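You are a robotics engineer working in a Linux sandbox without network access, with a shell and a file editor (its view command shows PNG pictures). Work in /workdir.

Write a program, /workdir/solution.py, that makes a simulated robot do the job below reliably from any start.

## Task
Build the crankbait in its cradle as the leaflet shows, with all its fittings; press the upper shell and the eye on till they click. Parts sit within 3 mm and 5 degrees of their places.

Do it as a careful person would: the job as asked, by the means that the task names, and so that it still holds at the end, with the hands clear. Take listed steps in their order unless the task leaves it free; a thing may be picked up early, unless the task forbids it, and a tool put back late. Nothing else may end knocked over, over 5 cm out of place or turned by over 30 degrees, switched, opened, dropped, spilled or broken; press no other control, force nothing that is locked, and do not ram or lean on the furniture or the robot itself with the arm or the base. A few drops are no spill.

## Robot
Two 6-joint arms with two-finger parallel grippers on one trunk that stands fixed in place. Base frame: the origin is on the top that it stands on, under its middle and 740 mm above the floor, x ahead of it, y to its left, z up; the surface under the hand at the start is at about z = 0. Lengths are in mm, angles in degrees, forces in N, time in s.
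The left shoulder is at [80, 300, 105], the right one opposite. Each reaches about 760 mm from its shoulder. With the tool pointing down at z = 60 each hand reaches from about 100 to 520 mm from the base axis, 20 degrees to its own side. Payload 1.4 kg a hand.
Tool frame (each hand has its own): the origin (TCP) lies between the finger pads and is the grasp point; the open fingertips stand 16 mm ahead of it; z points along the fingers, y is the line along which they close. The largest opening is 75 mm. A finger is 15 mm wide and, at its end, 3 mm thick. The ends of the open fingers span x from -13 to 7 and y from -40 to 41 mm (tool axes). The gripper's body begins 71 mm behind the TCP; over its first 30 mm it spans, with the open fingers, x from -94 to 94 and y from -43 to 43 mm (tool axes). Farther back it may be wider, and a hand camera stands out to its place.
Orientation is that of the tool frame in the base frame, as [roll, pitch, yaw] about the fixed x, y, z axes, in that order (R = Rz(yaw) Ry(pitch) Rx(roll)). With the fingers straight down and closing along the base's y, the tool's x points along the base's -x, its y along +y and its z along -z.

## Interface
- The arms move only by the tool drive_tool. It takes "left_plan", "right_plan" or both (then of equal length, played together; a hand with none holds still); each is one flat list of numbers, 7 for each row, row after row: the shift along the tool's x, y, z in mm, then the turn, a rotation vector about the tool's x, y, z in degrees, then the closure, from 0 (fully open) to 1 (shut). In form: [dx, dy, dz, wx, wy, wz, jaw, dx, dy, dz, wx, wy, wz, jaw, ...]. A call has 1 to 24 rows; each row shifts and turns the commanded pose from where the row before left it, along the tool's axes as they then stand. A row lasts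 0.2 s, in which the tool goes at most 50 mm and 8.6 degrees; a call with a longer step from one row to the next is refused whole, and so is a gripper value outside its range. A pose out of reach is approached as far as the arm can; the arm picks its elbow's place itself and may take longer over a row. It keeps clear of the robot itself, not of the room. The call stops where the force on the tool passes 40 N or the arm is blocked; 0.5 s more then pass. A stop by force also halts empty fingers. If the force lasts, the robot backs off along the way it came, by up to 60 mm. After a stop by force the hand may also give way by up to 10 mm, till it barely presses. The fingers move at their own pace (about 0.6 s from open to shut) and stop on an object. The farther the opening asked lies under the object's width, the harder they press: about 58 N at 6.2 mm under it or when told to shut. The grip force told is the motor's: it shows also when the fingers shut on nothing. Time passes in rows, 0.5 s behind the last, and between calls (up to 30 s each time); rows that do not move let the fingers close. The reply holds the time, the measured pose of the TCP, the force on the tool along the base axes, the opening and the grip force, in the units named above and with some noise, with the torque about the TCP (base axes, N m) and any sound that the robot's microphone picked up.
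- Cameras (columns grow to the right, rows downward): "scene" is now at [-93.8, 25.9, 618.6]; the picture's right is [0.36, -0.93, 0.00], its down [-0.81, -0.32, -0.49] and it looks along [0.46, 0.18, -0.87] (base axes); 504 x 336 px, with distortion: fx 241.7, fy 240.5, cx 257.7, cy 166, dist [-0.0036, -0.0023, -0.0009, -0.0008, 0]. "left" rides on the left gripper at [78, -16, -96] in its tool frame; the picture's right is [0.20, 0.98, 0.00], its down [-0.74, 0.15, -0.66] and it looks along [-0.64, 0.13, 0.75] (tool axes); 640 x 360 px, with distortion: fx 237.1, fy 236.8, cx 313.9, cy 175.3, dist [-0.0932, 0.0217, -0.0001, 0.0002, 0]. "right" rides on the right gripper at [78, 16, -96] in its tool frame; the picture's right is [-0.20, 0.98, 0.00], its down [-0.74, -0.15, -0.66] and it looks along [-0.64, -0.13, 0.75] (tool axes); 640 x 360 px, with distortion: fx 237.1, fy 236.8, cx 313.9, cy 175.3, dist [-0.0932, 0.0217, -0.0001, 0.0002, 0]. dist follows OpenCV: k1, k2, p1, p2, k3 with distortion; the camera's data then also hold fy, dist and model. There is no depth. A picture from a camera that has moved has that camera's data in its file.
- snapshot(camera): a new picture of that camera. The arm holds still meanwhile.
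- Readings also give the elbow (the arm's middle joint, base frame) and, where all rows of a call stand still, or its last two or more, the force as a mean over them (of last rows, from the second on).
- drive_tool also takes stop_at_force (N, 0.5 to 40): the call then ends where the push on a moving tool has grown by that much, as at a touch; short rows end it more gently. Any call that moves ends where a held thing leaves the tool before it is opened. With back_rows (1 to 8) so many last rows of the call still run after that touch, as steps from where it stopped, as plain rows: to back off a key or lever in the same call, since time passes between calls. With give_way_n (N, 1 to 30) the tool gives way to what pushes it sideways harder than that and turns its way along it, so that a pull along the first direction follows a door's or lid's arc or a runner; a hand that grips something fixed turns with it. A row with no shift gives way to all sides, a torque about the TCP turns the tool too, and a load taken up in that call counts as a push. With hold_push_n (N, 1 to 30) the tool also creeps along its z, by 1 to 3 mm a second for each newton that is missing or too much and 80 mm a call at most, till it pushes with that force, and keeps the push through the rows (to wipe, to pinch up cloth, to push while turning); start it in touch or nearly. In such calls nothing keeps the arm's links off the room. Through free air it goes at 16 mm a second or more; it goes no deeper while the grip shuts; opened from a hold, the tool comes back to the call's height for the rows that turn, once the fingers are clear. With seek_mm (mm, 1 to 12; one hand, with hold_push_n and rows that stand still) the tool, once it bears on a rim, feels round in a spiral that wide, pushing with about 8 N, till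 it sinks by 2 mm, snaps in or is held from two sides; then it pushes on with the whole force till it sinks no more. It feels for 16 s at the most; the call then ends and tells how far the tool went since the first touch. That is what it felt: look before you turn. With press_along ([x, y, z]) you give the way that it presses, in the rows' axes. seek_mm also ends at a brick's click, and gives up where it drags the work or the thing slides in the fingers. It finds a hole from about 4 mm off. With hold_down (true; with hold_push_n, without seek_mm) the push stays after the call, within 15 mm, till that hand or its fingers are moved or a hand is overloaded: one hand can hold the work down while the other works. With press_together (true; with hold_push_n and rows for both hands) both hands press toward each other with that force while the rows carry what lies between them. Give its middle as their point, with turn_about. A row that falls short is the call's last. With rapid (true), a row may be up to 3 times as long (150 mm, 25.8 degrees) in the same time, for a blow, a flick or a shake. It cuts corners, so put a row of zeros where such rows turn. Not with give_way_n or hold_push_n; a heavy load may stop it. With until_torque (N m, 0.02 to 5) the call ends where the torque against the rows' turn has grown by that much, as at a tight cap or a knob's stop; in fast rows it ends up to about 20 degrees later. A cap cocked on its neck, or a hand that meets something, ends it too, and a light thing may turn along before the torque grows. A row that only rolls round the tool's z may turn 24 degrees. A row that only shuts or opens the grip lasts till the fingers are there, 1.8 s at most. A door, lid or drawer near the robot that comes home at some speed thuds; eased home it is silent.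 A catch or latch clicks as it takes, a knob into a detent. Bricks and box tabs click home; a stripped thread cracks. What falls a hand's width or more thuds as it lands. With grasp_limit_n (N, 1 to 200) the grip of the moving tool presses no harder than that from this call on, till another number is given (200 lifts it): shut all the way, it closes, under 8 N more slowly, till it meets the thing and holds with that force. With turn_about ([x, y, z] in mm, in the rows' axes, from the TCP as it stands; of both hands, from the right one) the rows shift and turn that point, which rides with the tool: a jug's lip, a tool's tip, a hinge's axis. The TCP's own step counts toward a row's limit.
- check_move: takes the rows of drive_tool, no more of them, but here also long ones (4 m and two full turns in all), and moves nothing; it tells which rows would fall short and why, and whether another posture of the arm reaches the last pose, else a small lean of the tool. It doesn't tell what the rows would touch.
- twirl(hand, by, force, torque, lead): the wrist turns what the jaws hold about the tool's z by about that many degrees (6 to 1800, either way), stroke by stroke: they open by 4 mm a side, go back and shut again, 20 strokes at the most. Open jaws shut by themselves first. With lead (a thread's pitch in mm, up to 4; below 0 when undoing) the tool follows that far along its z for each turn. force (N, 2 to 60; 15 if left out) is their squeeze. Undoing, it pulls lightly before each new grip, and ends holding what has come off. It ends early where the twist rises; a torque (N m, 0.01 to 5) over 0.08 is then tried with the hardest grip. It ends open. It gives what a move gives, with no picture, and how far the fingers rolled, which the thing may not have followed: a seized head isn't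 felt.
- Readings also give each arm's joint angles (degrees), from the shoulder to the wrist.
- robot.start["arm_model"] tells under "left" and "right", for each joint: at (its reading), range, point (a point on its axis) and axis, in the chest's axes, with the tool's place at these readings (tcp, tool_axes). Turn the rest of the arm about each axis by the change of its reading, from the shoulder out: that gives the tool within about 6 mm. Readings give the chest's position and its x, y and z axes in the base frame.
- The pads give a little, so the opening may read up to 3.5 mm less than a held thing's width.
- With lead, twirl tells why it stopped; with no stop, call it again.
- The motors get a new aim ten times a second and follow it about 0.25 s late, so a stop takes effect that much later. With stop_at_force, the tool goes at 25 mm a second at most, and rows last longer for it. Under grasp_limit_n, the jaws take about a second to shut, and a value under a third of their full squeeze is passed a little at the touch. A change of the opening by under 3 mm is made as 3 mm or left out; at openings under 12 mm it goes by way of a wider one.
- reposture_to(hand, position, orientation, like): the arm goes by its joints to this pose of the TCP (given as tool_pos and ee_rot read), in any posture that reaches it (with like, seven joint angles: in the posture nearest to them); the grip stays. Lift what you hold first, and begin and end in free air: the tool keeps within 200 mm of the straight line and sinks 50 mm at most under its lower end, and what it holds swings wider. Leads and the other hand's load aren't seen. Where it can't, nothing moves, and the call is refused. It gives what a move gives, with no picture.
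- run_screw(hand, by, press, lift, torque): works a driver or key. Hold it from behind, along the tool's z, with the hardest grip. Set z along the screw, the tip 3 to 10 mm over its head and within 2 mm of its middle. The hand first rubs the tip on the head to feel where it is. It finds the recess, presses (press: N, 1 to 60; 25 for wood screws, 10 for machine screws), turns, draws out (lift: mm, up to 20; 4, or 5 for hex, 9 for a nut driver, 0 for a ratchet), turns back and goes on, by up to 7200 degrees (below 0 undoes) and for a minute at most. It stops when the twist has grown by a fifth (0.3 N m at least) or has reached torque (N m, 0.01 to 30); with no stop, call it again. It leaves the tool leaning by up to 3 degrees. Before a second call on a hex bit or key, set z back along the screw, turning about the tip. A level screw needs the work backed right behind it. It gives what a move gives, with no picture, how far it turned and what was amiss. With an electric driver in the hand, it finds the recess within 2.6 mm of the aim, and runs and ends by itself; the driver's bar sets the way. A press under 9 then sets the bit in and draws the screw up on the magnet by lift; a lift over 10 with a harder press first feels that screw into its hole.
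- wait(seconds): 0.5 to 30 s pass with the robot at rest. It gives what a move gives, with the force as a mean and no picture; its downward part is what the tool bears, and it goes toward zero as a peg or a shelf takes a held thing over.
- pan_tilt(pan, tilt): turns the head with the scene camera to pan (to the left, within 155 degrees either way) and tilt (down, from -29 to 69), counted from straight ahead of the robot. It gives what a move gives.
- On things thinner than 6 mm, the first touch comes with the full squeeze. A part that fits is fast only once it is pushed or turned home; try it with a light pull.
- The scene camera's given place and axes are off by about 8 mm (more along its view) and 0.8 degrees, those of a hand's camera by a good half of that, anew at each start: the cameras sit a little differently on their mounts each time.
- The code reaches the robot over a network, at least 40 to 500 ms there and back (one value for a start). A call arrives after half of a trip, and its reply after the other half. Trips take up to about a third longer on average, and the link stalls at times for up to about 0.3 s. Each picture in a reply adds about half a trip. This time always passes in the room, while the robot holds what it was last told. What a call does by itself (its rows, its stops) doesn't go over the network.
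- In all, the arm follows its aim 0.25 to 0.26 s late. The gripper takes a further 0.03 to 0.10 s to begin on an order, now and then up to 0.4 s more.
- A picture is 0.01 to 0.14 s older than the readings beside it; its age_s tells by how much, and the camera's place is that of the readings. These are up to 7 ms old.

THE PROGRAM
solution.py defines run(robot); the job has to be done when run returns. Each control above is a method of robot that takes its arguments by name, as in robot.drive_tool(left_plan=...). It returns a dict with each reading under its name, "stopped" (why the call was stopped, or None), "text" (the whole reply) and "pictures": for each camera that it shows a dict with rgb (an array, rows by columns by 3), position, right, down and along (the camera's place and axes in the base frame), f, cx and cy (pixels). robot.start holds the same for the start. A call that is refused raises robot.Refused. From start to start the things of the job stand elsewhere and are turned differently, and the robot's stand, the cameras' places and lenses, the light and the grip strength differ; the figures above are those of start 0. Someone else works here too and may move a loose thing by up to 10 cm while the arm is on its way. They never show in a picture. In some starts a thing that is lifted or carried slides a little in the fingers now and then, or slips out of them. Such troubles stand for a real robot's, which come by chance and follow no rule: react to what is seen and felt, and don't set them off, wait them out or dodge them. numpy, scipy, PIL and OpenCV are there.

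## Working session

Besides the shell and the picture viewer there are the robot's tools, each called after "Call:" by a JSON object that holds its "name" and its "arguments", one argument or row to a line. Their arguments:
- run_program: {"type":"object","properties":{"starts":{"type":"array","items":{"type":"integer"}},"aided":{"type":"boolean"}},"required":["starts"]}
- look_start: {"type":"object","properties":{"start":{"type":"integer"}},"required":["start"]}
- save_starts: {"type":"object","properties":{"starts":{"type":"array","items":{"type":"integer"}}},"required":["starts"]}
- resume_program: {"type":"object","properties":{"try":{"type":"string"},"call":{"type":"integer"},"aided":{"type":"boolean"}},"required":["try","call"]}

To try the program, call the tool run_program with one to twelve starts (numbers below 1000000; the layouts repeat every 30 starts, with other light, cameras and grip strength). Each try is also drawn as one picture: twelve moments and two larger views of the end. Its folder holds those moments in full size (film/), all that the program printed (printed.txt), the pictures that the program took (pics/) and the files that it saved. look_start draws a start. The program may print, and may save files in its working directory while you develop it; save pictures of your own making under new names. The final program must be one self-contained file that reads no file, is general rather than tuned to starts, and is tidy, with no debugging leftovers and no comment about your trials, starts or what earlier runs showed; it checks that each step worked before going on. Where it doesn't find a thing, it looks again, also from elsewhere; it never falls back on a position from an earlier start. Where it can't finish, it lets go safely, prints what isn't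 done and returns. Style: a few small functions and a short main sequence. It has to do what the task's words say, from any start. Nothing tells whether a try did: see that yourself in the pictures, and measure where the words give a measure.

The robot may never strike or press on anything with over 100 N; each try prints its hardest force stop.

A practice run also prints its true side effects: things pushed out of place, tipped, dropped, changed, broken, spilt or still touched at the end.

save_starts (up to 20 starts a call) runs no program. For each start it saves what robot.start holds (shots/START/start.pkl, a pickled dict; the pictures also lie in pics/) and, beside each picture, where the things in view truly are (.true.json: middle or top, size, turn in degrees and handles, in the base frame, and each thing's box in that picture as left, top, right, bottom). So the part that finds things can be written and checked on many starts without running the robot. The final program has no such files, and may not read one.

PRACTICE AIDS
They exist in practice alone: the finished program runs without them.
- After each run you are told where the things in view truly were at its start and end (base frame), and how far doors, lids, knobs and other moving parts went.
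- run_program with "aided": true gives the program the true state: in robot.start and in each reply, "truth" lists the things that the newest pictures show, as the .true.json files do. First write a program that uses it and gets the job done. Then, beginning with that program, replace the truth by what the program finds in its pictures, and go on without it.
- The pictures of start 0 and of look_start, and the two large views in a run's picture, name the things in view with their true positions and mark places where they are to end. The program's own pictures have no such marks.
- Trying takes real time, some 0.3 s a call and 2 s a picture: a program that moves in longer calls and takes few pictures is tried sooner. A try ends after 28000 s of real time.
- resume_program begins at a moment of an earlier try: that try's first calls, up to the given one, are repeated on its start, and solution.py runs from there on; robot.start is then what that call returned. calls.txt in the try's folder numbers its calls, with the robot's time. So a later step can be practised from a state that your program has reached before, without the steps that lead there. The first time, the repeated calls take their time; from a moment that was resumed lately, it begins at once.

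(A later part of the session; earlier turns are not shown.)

View /workdir/v/a.png

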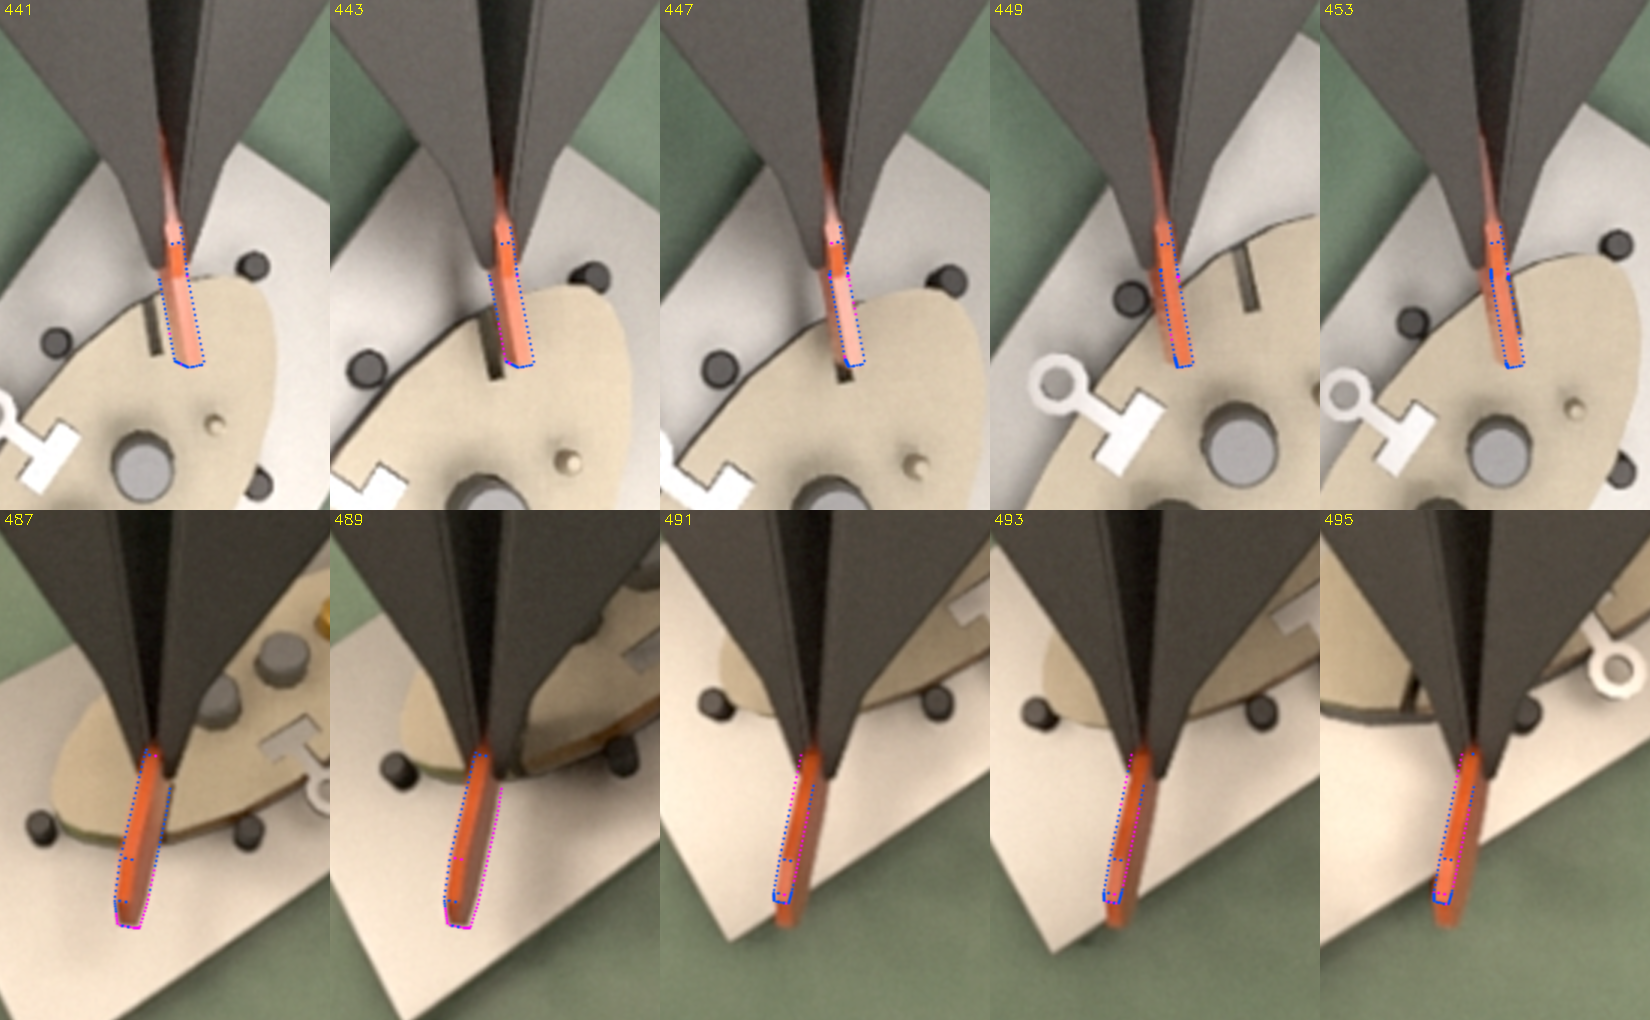

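```bash
cd /workdir; wc -l src/*.py; cat src/j_skills.py
```

```text
   81 src/a_geo.py
  100 src/b_shape.py
  136 src/c_models.py
  215 src/d_fit.py
  284 src/e_arm.py
  161 src/f_parts.py
  107 src/g_bench.py
  172 src/h_plan.py
  331 src/i_find.py
  297 src/j_skills.py
  108 src/z_main.py
 1992 total


# ---------------------------------------------------------------- handling the parts

def calibrate(arm):
    """Finds from how the fingers show where a camera truly sits on its hand, and what colour the mat has in it."""
    views, T = [], inv(arm.mount)
    for opening in (75, 50, 25):
        arm.set_jaws(opening)
        picture = arm.snapshot()
        picture.camera = at()
        views.append((picture, fingers(arm.opening)))
    cov = upright(T, 4, 4, 8, .4, .4, .4)
    firsts = [locate(*views[-1], [at(z=z) @ T], cov, 20).T for z in range(-25, 26, 5)]
    arm.mount = inv(best(fit(views, first, cov, (6, 4, 3, 2, 1.5), T) for first in firsts).T)
    hues = picture.hues()
    cast = np.median(sample(hues, picture.pixels(moved(inv(arm.mount), views[-1][1].inner))[None])[0], 0) - (.2, .11)
    for reach in (.08, .05):
        cast = np.median(np.vstack([hues[norm(hues - cast, axis=2) < reach], cast]), 0)
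    arm.cast = cast


def refit(bench, arm, part, reach):
    """Fits a lying part anew from where the hand is."""
    sigmas = (reach / 4, reach / 4, *((.1, .1, .1) if part.flat else (3, 3, 3)), reach / 3)
    found = locate(bench.look(arm), part.shape, [part.T], sigmas, reach)
    if found.score < (.35 if part.slug else .45):
        raise Trouble(f'the {part.name} is not where it was')
    part.put(found.T, part.anchor)


def in_hand(offset, *sigmas):
    """A spread along the tool's axes and about the pads, told in the axes of what they hold."""
    J = np.array([unstep(inv(offset) @ PADS @ step(d) @ inv(PADS) @ offset) for d in .01 * np.eye(6)]).T / .01
    return J @ spread(*sigmas) @ J.T


def clamped(part, swing=0):
    """A part's pose in the tool frame as the pads allow it: slid along them or swung about them, and no more."""
    slip = unstep(inv(PADS) @ part.offset @ part.grip.T @ PADS) * [1, 0, 1, 0, 1, 0]
    return PADS @ turn(y=swing) @ step(slip) @ inv(PADS) @ inv(part.grip.T)


def track(bench, arm):
    """Sees how a part sits in the fingers. Round parts show little of that, so it takes more to move them."""
    part, picture = arm.load, bench.look(arm)
    twist = 1 if part.shape is LIP else 3
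    cov = in_hand(part.offset, *((.7, .7, .1, .1, .1, 1) if part.round else (.3, .5, .3, 1, 3, twist)))
    found = fit([(picture, part.shape)], part.T, cov, (2.5, 2, 1.5), arm.T @ clamped(part))
    if found.score < .85:
        swung = [arm.T @ clamped(part, swing) for swing in range(-24, 25, 8)]
        slid = locate(picture, part.shape, swung, in_hand(part.offset, 2.5, .5, 2.5, 1, 6, twist), 10)
        gain = slid.score * min(1, slid.count / max(found.count, 1)) - found.score
        swing = norm(unstep(inv(part.T) @ slid.T)[3:])
        if gain > (.15 if part.round else .03) + swing / 100 and not (part.round and swing > 13):
            found = slid
    if found.score > (.62 if part.round else .5):
        part.put(found.T, arm)
    return picture


def release(bench, arm):
    """Stops pushing, lets a part settle between the loosened fingers, and lifts them clear."""
    part, arm.load, opening = arm.load, None, arm.opening
    arm.play([arm.q] * 2)
    if part:
        part.put(part.T)
        arm.set_jaws(opening + 4.5)
    arm.gape = opening + 2 * GAP
    rise(arm)


def rise(arm):
    for height in (HOVER, HOVER / 2, HOVER / 4):
        if arm.solve(at(z=height) @ arm.T)[1] > -1:
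            return arm.move(at(z=height) @ arm.T, 8)


def gap_under(arm, T, heights):
    """How far a hand and what it holds would be over a height map in a pose."""
    return -sunk([heights], T[None], cloud(arm))[0][0]


def descend(arm, T, touch):
    """Goes down to a pose and makes up for how far the hand lags, or goes on till the fingertips touch the floor."""
    if touch:
        return arm.move(at(z=-4) @ T, 4)
    lag = 0
    for _ in range(3):
        arm.move(at(z=-lag) @ T, 5)
        if arm.T[2, 3] - T[2, 3] < .7:
            break
        lag += min(arm.T[2, 3] - T[2, 3], 1.5)


def poke(bench, point, lift):
    """The arm and the tool pose that best bring the shut fingertips to a point."""
    tools = np.array([pinch(*point, point[2], yaw, lean) for yaw in range(0, 360, 15) for lean in range(-30, 41, 5)])
    ground = bench.ground()
    costs = np.array([effort(arm, at(z=lift) @ tools, -2 * GAP, ground) + 10 * (1 + tools[:, 2, 2]) + arm.parked
                      for arm in bench.arms])
    a, k = np.unravel_index(costs.argmin(), costs.shape)
    if not np.isfinite(costs[a, k]):
        raise Trouble('no fingertip gets there')
    bench.arms[a].set_jaws(0, 30)
    return bench.arms[a], tools[k]


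def rake(bench, part):
    """Shoves a part with the shut fingers toward the middle of the nearer arm's reach."""
    middle, floor = part.middle, bench.floor(part)
    way = (bench.arms[int(middle[1] < 0)].links.points[0] - middle) * (1, 1, 0)
    way = unit(way * (norm(way) - 260))
    behind = middle - np.arange(120)[:, None] * way
    start = behind[(grown(bench.solid([part]), 5)[cells(behind)] > 0).sum() + 8]
    arm, T = poke(bench, np.r_[start[:2], grown(floor, 8)[cells(start)] + 1], 0)
    travel(bench, arm, at(z=HOVER) @ T)
    arm.settle(at(z=20) @ T)
    descend(arm, T, part.small)
    T = at(*60 * way) @ T
    arm.move(at(z=max(9 * part.shell, 4 - gap_under(arm, T, floor))) @ T, 3)
    arm.move(at(*-6 * way) @ arm.T)
    rise(arm)


def pick(bench, part):
    try:
        arm, grip, pose, _, _ = route(bench, part)
    except Trouble:
        if part.anchor is None and bench.solid([bench.cradle])[cells(part.middle)] < 0:
            rake(bench, part)
        raise
    part.put(pose, part.anchor)
    arm.set_jaws(grip.width + 2 * GAP)
    travel(bench, arm, at(z=HOVER) @ part.T @ grip.T)
    refit(bench, arm, part, 20)
    for _ in range(3):
        arm.settle(at(z=23 if part.shell else 18) @ part.T @ grip.T)
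        refit(bench, arm, part, 8)
        if norm((part.T @ grip.T - arm.T)[:2, 3]) < 2.5:
            break
    descend(arm, part.T @ grip.T, not part.shell and gap_under(arm, part.T @ grip.T, bench.floor(part)) < 1.5)
    if (arm.T - part.T @ grip.T)[2, 3] > 6:
        raise Trouble(f'the fingers did not get down to the {part.name}')
    arm.set_jaws(0, 60 if part.hook else 45)
    if not .4 * grip.width < arm.opening or abs(arm.opening - grip.width + 1.5) > (7 if part.shell else 3):
        release(bench, arm)
        raise Trouble(f'the fingers missed the {part.name}')
    bench.look(arm)
    part.offset = step(unstep(inv(arm.T) @ part.T @ grip.T) * [1, 0, 1, 0, 1, 0]) @ inv(grip.T)
    part.anchor, part.grip, part.flat, part.clicks = arm, grip, False, bench.clicks
    arm.load, arm.gripping = part, arm.opening
    rise(arm)
    track(bench, arm)


class Seat:
    """The place that a held part goes to, and the tool poses over it."""

    def __init__(self, part, T, host=None):
        self.part, self.host, self.offset = part, host, inv(host.T) @ T if host else T

    @property
    def T(self):
        return self.host.T @ self.offset if self.host else self.offset

    def over(self, z, entry=np.eye(4)):
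        return at(z=z) @ self.T @ entry @ inv(self.part.offset)

    def miss(self):
        return (self.part.T - self.T)[:3, 3]


def watch(bench, arm):
    return bench.look(arm) if arm.load.round or arm.load.shape is HANGER else track(bench, arm)


def hover(bench, arm, T):
    """Takes a hand over the cradle, and looks where that is."""
    travel(bench, arm, T)
    (track if arm.load else Bench.look)(bench, arm)
    if not bench.oriented:
        check_cradle(bench, arm)
        travel(bench, arm, T)


def line_up(bench, arm, seat, *place, leeway=.7):
    """Brings a held part to a place over its seat, till the camera shows it there."""
    for _ in range(4):
        arm.settle(seat.over(*place))
        watch(bench, arm)
        if norm(((seat.over(*place) - arm.T) @ seat.part.offset)[:2, 3]) < leeway:
            break


def hook_in(bench, arm, part, seat, attempt):
    """Dips one corner of a part into its recess, pushes it into the corner there, and levels it.

    A part that has not caught slides on past its seat under that push.
    """
    for share in (1, .7, .45):
        entry = step(unstep(part.hook.entry) * share)
        if arm.solve(seat.over(part.depth, entry))[1] > 1:
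            break
    line_up(bench, arm, seat, part.depth + 3, entry, leeway=1.2)
    way, dip = np.sign(part.hook.slide), seat.over(part.depth - 3.8 - attempt, entry)
    push = 2.3 * seat.T[:3, :3] @ way - UP
    home = at(*seat.T[:3, :3] @ part.hook.slide * share) @ dip
    arm.bear(moved(part.offset, part.hook.corner), (dip, 0 * UP, 6), (home, push, 6), (home, push, 2),
             (seat.over(max(part.depth - 6, 0)), push, 6), (seat.over(0), push, 4))
    watch(bench, arm)
    miss = seat.T[:3, :3].T @ seat.miss() - .6 * way
    return norm(miss[:2]) < part.hook.leeway and miss[2] < max(part.depth - 6, 2.6)


def work_in(bench, arm, part, seat):
    """Lowers a part into its seat with a wiggle. If it stands on the rim instead, that shows how deep it is held."""
    line_up(bench, arm, seat, part.depth + 4)
    arm.move(seat.over(part.depth - 1), 2)
    arm.wiggle(seat.over(max(part.depth - 5, part.rise - 1.5)))
    ray = unit(seat.T[:3, 3] - watch(bench, arm).eye)
    if part.shape is EYE:
        return norm(seat.miss()[:2]) < 1.8
    if seat.miss()[2] > part.depth - 1.6:
        part.put(at(*ray * np.clip(.7 * (part.depth - seat.miss()[2]) / ray[2], -2, 2)) @ part.T, arm)
        return False
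    arm.wiggle(seat.over(part.rise - 1.5))
    watch(bench, arm)
    return seat.miss()[2] < part.depth - (6 if part.spots else 4)


def insert(bench, arm, part, end):
    """Brings a held part over its seat and puts it in; false if it will not go.

    A slug may have swung in the fingers unseen, so it is also tried a little to either side.
    """
    place, across = inv(part.host.T) @ end, unit(np.cross((end @ inv(part.offset))[:3, 1], UP))
    for attempt, aside in enumerate((0, 0, 2, -2) if part.slug else (0, 0, 0)):
        seat = Seat(part, at(*aside * across - part.rise * UP) @ part.host.T @ place, part.host)
        hover(bench, arm, seat.over(HOVER))
        went = hook_in(bench, arm, part, seat, attempt) if part.hook else work_in(bench, arm, part, seat)
        if went or bench.snapped(part):
            release(bench, arm)
            part.doubt()
            return True
        arm.play([arm.q] * 2)
        rise(arm)
    return False


def set_down(bench, arm, part, end):
    seat = Seat(part, end)
    travel(bench, arm, seat.over(HOVER / 2))
    track(bench, arm)
    arm.settle(seat.over(5))
    track(bench, arm)
    arm.move(seat.over(-4), 1.5)
    release(bench, arm)


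def let_down(bench, arm):
    """Lowers what a hand holds on whatever lies beneath, and lets go."""
    drop = gap_under(arm, arm.T, np.maximum(bench.solid(), bench.floor(arm.load)))
    with contextlib.suppress(Trouble):
        arm.move(at(z=-drop - 3) @ arm.T, 5)
    release(bench, arm)


def carry(bench, part, aside=False):
    """Takes a held part to its seat, or to the mat where this grip won't do; false if it balks at its seat."""
    try:
        arm, _, _, end, seat = route(bench, part, aside)
    except Trouble:
        let_down(bench, part.anchor)
        raise
    if seat:
        return insert(bench, arm, part, end)
    set_down(bench, arm, part, end)
    return True


def press(bench, part, spot):
    """Pushes on a spot of a part with the shut fingers; true once the part has clicked."""
    point = moved(part.goal, [*spot, part.shape.corners[:, 2].max()])
    arm, T = poke(bench, point, 6)
    aim, tip = inv(part.goal) @ T, moved(inv(T), point)
    hover(bench, arm, at(z=HOVER) @ part.goal @ aim)
    arm.settle(at(z=9) @ part.goal @ aim)
    bench.look(arm)
    touch = at(z=-1) @ part.goal @ aim
    for force in (18, 28, 34):
        arm.bear(tip, (touch, 0 * UP, 7), (touch, -force * UP, 10), (touch, -force * UP, 6))
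        if bench.snapped(part):
            break
    arm.snags.append(arm.q)
    rise(arm)
    return bench.snapped(part)
```

```bash
cd /workdir; cat src/z_main.py; cat src/i_find.py
```

```text
# ---------------------------------------------------------------- the job

def recover(bench):
    """After trouble: lifts the hands clear, and keeps them from the postures in which they met it."""
    for arm in bench.arms:
        if not arm.parked and arm.T[2, 3] < 90:
            arm.snags.append(arm.q)
            with contextlib.suppress(Trouble):
                rise(arm)


def accept(bench, part):
    """Takes a part to be done. A shell is a landmark from then on."""
    part.placed = True
    if part.shell:
        bench.mark(part, part.goal)
    for arm in bench.arms:
        arm.snags.clear()


def in_place(bench, part):
    """Whether a part lies in its seat. If it does not, it is then known how it lies."""
    if part.flat and part.anchor is bench.board:
        return False
    if part.inserted and not part.balked and seated(bench, part):
        return True
    find(bench, part)
    T = part.T
    if norm(part.middle - moved(part.goal, part.shape.middle)) > 5:
        level_off(bench, part)
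    elif not part.balked:
        part.doubt()
        if seated(bench, part):
            return True
        part.put(T)
    return False


def place(bench, part):
    """Carries a held part on. One that has balked is set down, and what may have been in its way is checked."""
    if not part.balked:
        part.balked = not carry(bench, part)
        return
    part.balked = False
    for other in bench.parts:
        if other.placed and (other is part.host or part.shape is UPPER):
            other.doubt()
    carry(bench, part, aside=True)


def advance(bench, part):
    """Brings a part one step nearer to being done."""
    for arm in bench.arms:
        if arm.load and arm.load is not part:
            carry(bench, arm.load, aside=True)
    if part.held:
        place(bench, part)
    elif bench.snapped(part):
        accept(bench, part)
    elif not in_place(bench, part):
        pick(bench, part)
        place(bench, part)
    elif part.spots and not any(press(bench, part, spot) for spot in part.spots):
        part.balked = True
    else:
        accept(bench, part)


def assemble(bench):
    while part := next((part for part in bench.parts if not part.placed), None):
        part.tries += 1
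        if part.tries > 20:
            raise Trouble(f'the {part.name} would not go in')
        try:
            if not bench.surveyed or part.tries == 11:
                get_bearings(bench)
            advance(bench, part)
        except (Trouble, ValueError) as trouble:
            print(f'{trouble}; trying again')
            part.flat = False
            recover(bench)


def withdraw(bench):
    """Sets down what a hand still holds, and takes both hands away."""
    for arm in bench.arms:
        with contextlib.suppress(Trouble):
            if arm.load:
                carry(bench, arm.load, aside=True)
        with contextlib.suppress(Trouble):
            if arm.load:
                let_down(bench, arm)
        with contextlib.suppress(Trouble):
            park(bench, arm)


def run(robot):
    bench = Bench(robot)
    try:
        for arm in bench.arms:
            calibrate(arm)
        assemble(bench)
    except Trouble as trouble:
        print(f'Stopped: {trouble}. Not done:', ', '.join(part.name for part in bench.parts if not part.placed))
    finally:
        withdraw(bench)


# ---------------------------------------------------------------- finding the things

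GRID = np.stack(np.mgrid[-150:750:2, -750:850:2], -1)
WORK = ((GRID > (30, -700)) & (GRID < (570, 690))).all(-1)
# How far a part may seem to be from its seat (sideways, in height, in tilt and in yaw), and the least score there.
LEEWAY = {LOWER: (2, 1.6, 3, 3, .5), WEIGHT: (2.5, 4, 20, 1, .8), RATTLE: (2.5, 4, 20, 1, .8),
          HANGER: (1.4, 1.6, 7, 5, .62), LIP: (2.4, 1.8, 4.5, 4.5, .5), FIN: (1.8, 1.3, 3, 4, .5),
          UPPER: (2.5, 3.8, 3, 3, .42), EYE: (2, 3.6, 14, 1, .45)}


def from_above(picture, colour=COLOURS[0]):
    """Where on the grid, at the boards' height, a picture shows a colour or anything at all."""
    if picture.above is None:
        hue, points = picture.hues().copy(), np.dstack([GRID, np.full(WORK.shape, 12)])
        for shape, T, _ in picture.screens[:2]:
            for solid in shape.solids:
                cv2.fillConvexPoly(hue, cv2.convexHull(picture.pixels(moved(T, solid)).astype(np.int32)), (np.nan,) * 2)
        hue[[0, -1]] = hue[:, [0, -1]] = np.nan
        hue = np.nan_to_num(sample(hue, np.array([picture.pixels(row) for row in points])), nan=99)
        near = norm(points - picture.eye, axis=2) < 560
        picture.above = [np.packbits(near & within(hue, each), 1) for each in COLOURS]
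    return np.unpackbits(picture.above[COLOURS.index(colour)], 1) > 0


def depth_in(mask):
    return 2 * np.minimum(cv2.distanceTransform(mask.astype(np.uint8), cv2.DIST_L2, 5), 1000)


def chart(bench):
    """Maps the clutter, once as it must be kept off and once with room to spare.

    All that is neither mat nor known rises steeply, and the leaflet leans back from its long foot.
    """
    shown, mat, wood = masks = np.zeros((3, *WORK.shape), bool)
    for picture in bench.pictures:
        masks |= [from_above(picture, colour) for colour in COLOURS[:3]]
    bench.explained = bench.explained | (grown(bench.solid()[::2, ::2], 6) > 0)
    odd = ~(mat | wood | bench.explained)
    heights = np.minimum(3 * depth_in(odd), np.where(shown, 130, 70))
    foot = (cv2.blur(np.float32(odd), (61, 3)) > .8) & (GRID[..., 0] > 410)
    leaflet = cv2.dilate(np.uint8(np.maximum.accumulate(foot)), np.ones((5, 81)))
    bench.boards = grown(depth_in(wood & ~mat), 1) > 3
    rails = 18 * (bench.boards & (bench.solid([bench.board])[::2, ::2] < 0))
    heights = np.max([heights, rails, np.minimum(5.5 * np.cumsum(leaflet, 0), 380)], 0)
    bench.clutter = np.float32([.8 * heights - 20, heights]).repeat(2, 1).repeat(2, 2)


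def inside_fence(bench):
    return WORK & (GRID[..., 1] > 80 - bench.arms[1].links.fence)


def sharp(picture):
    return from_above(picture) & (norm(GRID - picture.eye[:2], axis=2) < 270)


def survey(bench, zone, pictures=()):
    """Looks from above at every spot of a zone that the pictures lack, and gives the new ones as they come."""
    unseen = zone & ~np.any([sharp(picture) for picture in pictures], axis=0)
    for arm in sorted(bench.arms, key=lambda arm: arm.parked):
        while (gaps := depth_in(unseen) * (GRID[..., 1] * arm.links.points[0, 1] > -5000)).max() > 14:
            point = GRID[np.unravel_index(gaps.argmax(), gaps.shape)]
            unseen &= norm(GRID - point, axis=2) > 40
            with contextlib.suppress(Trouble):
                picture = view(bench, np.r_[point, 0], 300, [arm])
                unseen &= ~sharp(picture)
                yield picture


def stencils(shape, yaw):
    """Two filters that average over a shape's outline from above, and over a band around it."""
    solids = [moved(turn(z=yaw), solid - shape.middle)[:, 1::-1] / 2 for solid in shape.solids + shape.supports]
    half = int(abs(np.vstack(solids)).max()) + 9
    inside = np.zeros((2 * half + 1,) * 2, np.float32)
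    for solid in solids:
        cv2.fillConvexPoly(inside, cv2.convexHull((solid + half + .5).astype(np.int32)), 1)
    around = grown(inside, 8) - grown(inside, 4)
    return inside / inside.sum(), around / around.sum()


def clues(bench, thing, pictures):
    """Where the pictures show a patch of a thing's colour and size on bare ground: points and yaws, best first."""
    others = [part for part in bench.parts if part is not thing and thing.host and not (part.placed and part.shell)]
    area = np.s_[50:400, 10:760]
    allowed = ((inside_fence(bench) if thing.host else WORK) & (grown(bench.solid(others)[::2, ::2], 2) < 0))[area]
    cradle = (bench.solid([bench.cradle], thing)[::2, ::2][area] > 0) & (thing.shape.colour is not GREY)
    like, bare, total = np.zeros((3, *allowed.shape), np.float32)
    for picture in pictures:
        shown, mat, wood, patch = (from_above(picture, colour)[area] for colour in (*COLOURS[:3], thing.shape.colour))
        weight = shown / (((GRID[area] - picture.eye[:2]) ** 2 @ [1, 1]) / 200 ** 2 + 1) ** 2
        like += weight * patch
        bare += weight * ((mat | wood | cradle) & ~patch)
        total += weight
    like, bare = like / (total + .01), (bare + .005) / (total + .01)
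    yaws = [0] if thing.round else range(0, 180, 15)
    answers = np.array([cv2.filter2D(like, -1, inside) * cv2.filter2D(bare, -1, around) ** (4 if thing.small else 2)
                        for yaw in yaws for inside, around in [stencils(thing.shape, yaw)]])
    top = cv2.GaussianBlur(answers.max(0), (0, 0), 1)
    peaks = np.argwhere((top > .03) & (top == cv2.dilate(top, np.ones((9 if thing.small else 41,) * 2))) & allowed)
    return [(np.r_[GRID[area][i, j], 12], yaws[answers[:, i, j].argmax()])
            for i, j in sorted(peaks, key=lambda k: -top[tuple(k)])]


def stances(thing, yaw, uneven):
    """The ways in which a thing may lie at about a yaw, in one list for each side that it may rest on."""
    if thing.round:
        return [[at()], [turn(z=yaw) @ turn(y=90) for yaw in range(0, 180, 30)]]
    flat, askew = [(0, 0)], [(0, 0), (14, 0), (-14, 0), (0, 7), (0, -7)]
    sides = {LOWER: [askew], UPPER: [askew], LIP: [flat, [(90, 0)]], FIN: [askew if uneven else flat],
             HANGER: [flat, [(40, 0), (-40, 0)]][:1 + uneven]}.get(thing.shape, [flat])
    return [[turn(z=yaw + quarter + off) @ turn(*tilt) for quarter in range(0, 360, 90 if thing.shape is BOARD else 180)
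             for off in (-6, 0, 6) for tilt in tilts] for tilts in sides]


def lying(thing, stance, floor, eye, point):
    """A thing's pose when it lies in a stance on the floor, behind a point as seen from an eye."""
    T = stance @ at(*-thing.shape.middle)
    rise = -moved(T, thing.shape.corners)[:, 2].min()
    for z in np.arange(40., -1, -2):
        middle = eye + (point - eye) * (z + rise - eye[2]) / (point[2] - eye[2])
        if floor[cells(middle)] > z - 1.5:
            break
    return at(*middle) @ T


def match(bench, thing, pictures, point, yaw):
    """The fits of a thing about a point, in the two pictures that show it best, unless another part is known there."""
    floor = bench.floor(thing) if isinstance(thing, Part) else np.zeros(CELLS)
    outline = moved(at(*point, yaw), 1.2 * (thing.shape.corners - thing.shape.middle))
    pictures = sorted(pictures, key=lambda picture: -picture.shows(outline).mean() ** 3 / norm(point - picture.eye))
    sigmas, reach = ((8, 8, 6, 3, 3, 12), 14) if thing.small else ((15, 15, 10, 8, 8, 8), 16)
    uneven = int(np.ptp(floor[cells(outline)]) > 8)
    fits = [locate(picture, thing.shape, [lying(thing, stance, floor, picture.eye, point) for stance in side], sigmas, reach)
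            for picture in pictures[:2] for side in stances(thing, yaw, uneven)]
    others = [other.middle for other in bench.parts if other.known and other.small and other is not thing]
    return [found for found in fits if found.score > thing.shape.sure
            and not (thing.small and any(norm(moved(found.T, thing.shape.middle) - other) < 9 for other in others))]


def spot(bench, thing, pictures, tries=2):
    """The fits of a thing anywhere in the pictures."""
    return [found for clue in clues(bench, thing, pictures)[:tries] for found in match(bench, thing, pictures, *clue)]


def sightings(bench, part, picture):
    """The poses that a picture allows for a part: near the one it had or, if it is loose, elsewhere."""
    fits = [locate(picture, part.shape, [part.T], (5, 5, 5, 6, 6, 8), 16)]
    if best(fits).score < .9:
        fits += match(bench, part, [picture], part.middle, yaw_of(part.T))
        if best(fits).score < .62:
            fits += spot(bench, part, [picture])
    return [found for found in fits if found.score > max(part.shape.sure, best(fits).score - .25)]


def confirm(picture, part, first):
    """How well a picture from another side bears out a fit."""
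    cov = 2 * first.cov + spread(.7, .7, .7, .5, .5, .5)
    found = locate(picture, part.shape, [first.T], cov, 20 if part.small else 12)
    change = unstep(inv(first.T) @ found.T)
    found.score = np.sqrt(found.score * first.score) - change @ np.linalg.solve(cov, change) / 500
    return found


def examine(bench, part):
    """Fixes a loose part's pose from two sides; false if it is not in sight there."""
    eyes, fits, blank = [], [], 0
    while len(eyes) < 5 and blank < 2 + bool(fits):
        aim = part.middle
        picture = view(bench, aim, 150 if part.small else 210, shun=eyes[-2:])
        found = best(confirm(picture, part, first) for first in fits)
        if found.score > (.65 if part.slug or part.shape is HANGER else .5):
            part.put(found.T)
            return True
        eyes.append(picture.eye)
        new = sightings(bench, part, picture)
        fits, blank = [first for first in fits[-4:] if first.score > .55] + new, blank + (not new)
        if fits:
            part.put(best(fits).T)
        if norm(part.middle - aim) > 50:
            fits = []
    return False


def seated(bench, part):
    """Whether two or more slanting views together show a part in its seat."""
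    eyes, views = [part.middle + UP], []
    while len(views) < 3 and len(eyes) < 6:
        picture = view(bench, part.middle, 150 if part.small else 210, shun=eyes)
        eyes.append(picture.eye)
        if not bench.oriented:
            check_cradle(bench, picture.arm)
            continue
        views.append((picture, part.shape))
        if len(views) > 1:
            found = fit(views, part.goal, spread(1.5, 1.5, 2, 4, 4, 3))
            turned = inv(part.goal) @ found.T
            miss = moved(turned, part.shape.middle) - part.shape.middle
            off = [norm(miss[:2]), abs(miss[2]), tilt_of(turned), 0 if part.round else abs(yaw_of(turned))]
            if np.less(off, LEEWAY[part.whole][:4]).all() and found.score > LEEWAY[part.whole][4]:
                return True
    return False


def candidates(bench, part):
    """Poses in which to look for a part: the one it had, then those that a new survey shows."""
    if part.known:
        yield part.T
    part.forget()
    bench.pictures = []
    take_stock(bench)
    if part.on_board is not None and bench.board.known and not part.grip:
        yield bench.board.T @ part.on_board
    fits = [best(match(bench, part, bench.pictures, *clue)) for clue in clues(bench, part, bench.pictures)[:6]]
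    yield from [found.T for found in sorted(fits, key=lambda found: -found.score)[:3] if found.score]


def find(bench, part):
    """Makes sure where a part lies, and how."""
    for T in candidates(bench, part):
        part.put(T)
        if examine(bench, part):
            return chart(bench)
    for other in bench.parts:
        if other.whole is part.whole and other.anchor is None:
            other.forget()
    part.doubt()
    raise Trouble(f'the {part.name} is not to be found')


def level_off(bench, part):
    """If a part seems to rest flat on something, takes that to be exactly so."""
    T, middle, floor = part.T, part.middle, bench.floor(part)
    axis = T[:3, abs(T[2, :3]).argmax()]
    askew = np.degrees(np.cross(axis * np.sign(axis[2]), UP))
    T = at(*middle) @ turn(*askew) @ at(*-middle) @ T
    foot = moved(T, part.shape.corners)[:, 2].min()
    under = np.r_[0, np.maximum(floor[cells(middle + level(circle(0, 0, 12, 12), 0))] - .3, 0).round()]
    rest = under[abs(under - foot).argmin()]
    part.flat = norm(askew) < (9 if part.round else 3) and abs(rest - foot) < (6 if part.slug else 3.5) and not part.shell
    if part.flat:
        part.put(at(z=rest - foot) @ T)


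def landmark(bench, thing, pictures):
    """Looks for the cradle or the board in the pictures, and marks it if a closer look bears it out."""
    bare = .7 if bench.parts[0].anchor is thing else 1
    for clue in clues(bench, thing, pictures)[:2]:
        found = best(match(bench, thing, pictures, *clue))
        if found.score > .6 * bare:
            picture = view(bench, moved(found.T, thing.shape.middle), 250)
            found = best(spot(bench, thing, [picture]))
            if found.score > .75 * bare and (thing is bench.cradle
                                             or locate(picture, RINGS, [found.T], [1] * 6, 1).score > .6):
                bench.mark(thing, at(*found.T[:2, 3], 0, yaw_of(found.T)))
                bench.stage(picture, picture.arm)
                return bench.sight(picture.arm, picture, thing)
    return False


def find_cradle(bench):
    """Finds the cradle anew; the shells in it are then to be checked."""
    shells = [part for part in bench.parts if part.shell and part.placed]
    for part in shells:
        part.doubt()
        part.placed = part is not shells[-1]
    middle = WORK & (abs(GRID[..., 1]) < 200) & (abs(GRID[..., 0] - 330) < 80)
    for picture in itertools.chain(survey(bench, middle), survey(bench, inside_fence(bench))):
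        if landmark(bench, bench.cradle, [picture]):
            return
    raise Trouble('the cradle is not to be found')


def check_cradle(bench, arm):
    """Makes sure that the cradle stands where it stood."""
    view(bench, bench.cradle.middle, 250, [arm])
    if not bench.cradle.seen:
        if bench.surveyed:
            find_cradle(bench)
        raise Trouble('the cradle has been moved')


def take_stock(bench):
    """Looks over the whole table, and finds the board if it is not where it was."""
    pictures, going_on, board_seen = bench.pictures, bool(bench.pictures), False
    for _ in range(2):
        for picture in survey(bench, inside_fence(bench), pictures):
            pictures.append(picture)
            board_seen |= bench.board.seen
            if going_on:
                chart(bench)
        board_seen = board_seen or landmark(bench, bench.board, pictures)
        if board_seen:
            bench.arms[1].links.fence = max(FENCE, 330 - bench.board.T[1, 3])
    for picture in pictures:
        picture.camera, picture.above = picture.arm.pose(picture.q) @ picture.arm.mount, None
    chart(bench)


def learn_errors(bench):
    """Learns the arms' errors afresh from how the cradle shows; the first arm looks again in case it was moved."""
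    for arm in bench.arms:
        bench.errors.fade(arm.slots, 0, Errors.ARM)
    bench.board.forget()
    find_cradle(bench)
    first, second = sorted(bench.arms, key=lambda arm: arm.parked)
    bench.pictures = []
    for arm, distance in [(first, 300), (first, 170), (second, 300), (second, 220), (second, 170), (first, 220)]:
        with contextlib.suppress(Trouble):
            shun = [picture.eye for picture in bench.pictures[-1:]]
            bench.pictures.append(view(bench, bench.cradle.middle, distance, [arm], shun))
        if not bench.cradle.seen:
            check_cradle(bench, arm)
        chart(bench)


def get_bearings(bench):
    """Learns the arms' errors, then where everything lies."""
    bench.surveyed = False
    chart(bench)
    learn_errors(bench)
    take_stock(bench)
    for part in sorted(bench.parts, key=lambda part: (part.on_board is None, part.small)):
        if part.grip:
            continue
        if part.on_board is not None and bench.board.known:
            part.anchor, part.offset, part.flat = bench.board, part.on_board, True
        elif (found := best(spot(bench, part, bench.pictures, 3 if part.small else 1))).score:
            part.put(found.T)
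    chart(bench)
    bench.surveyed = True
```

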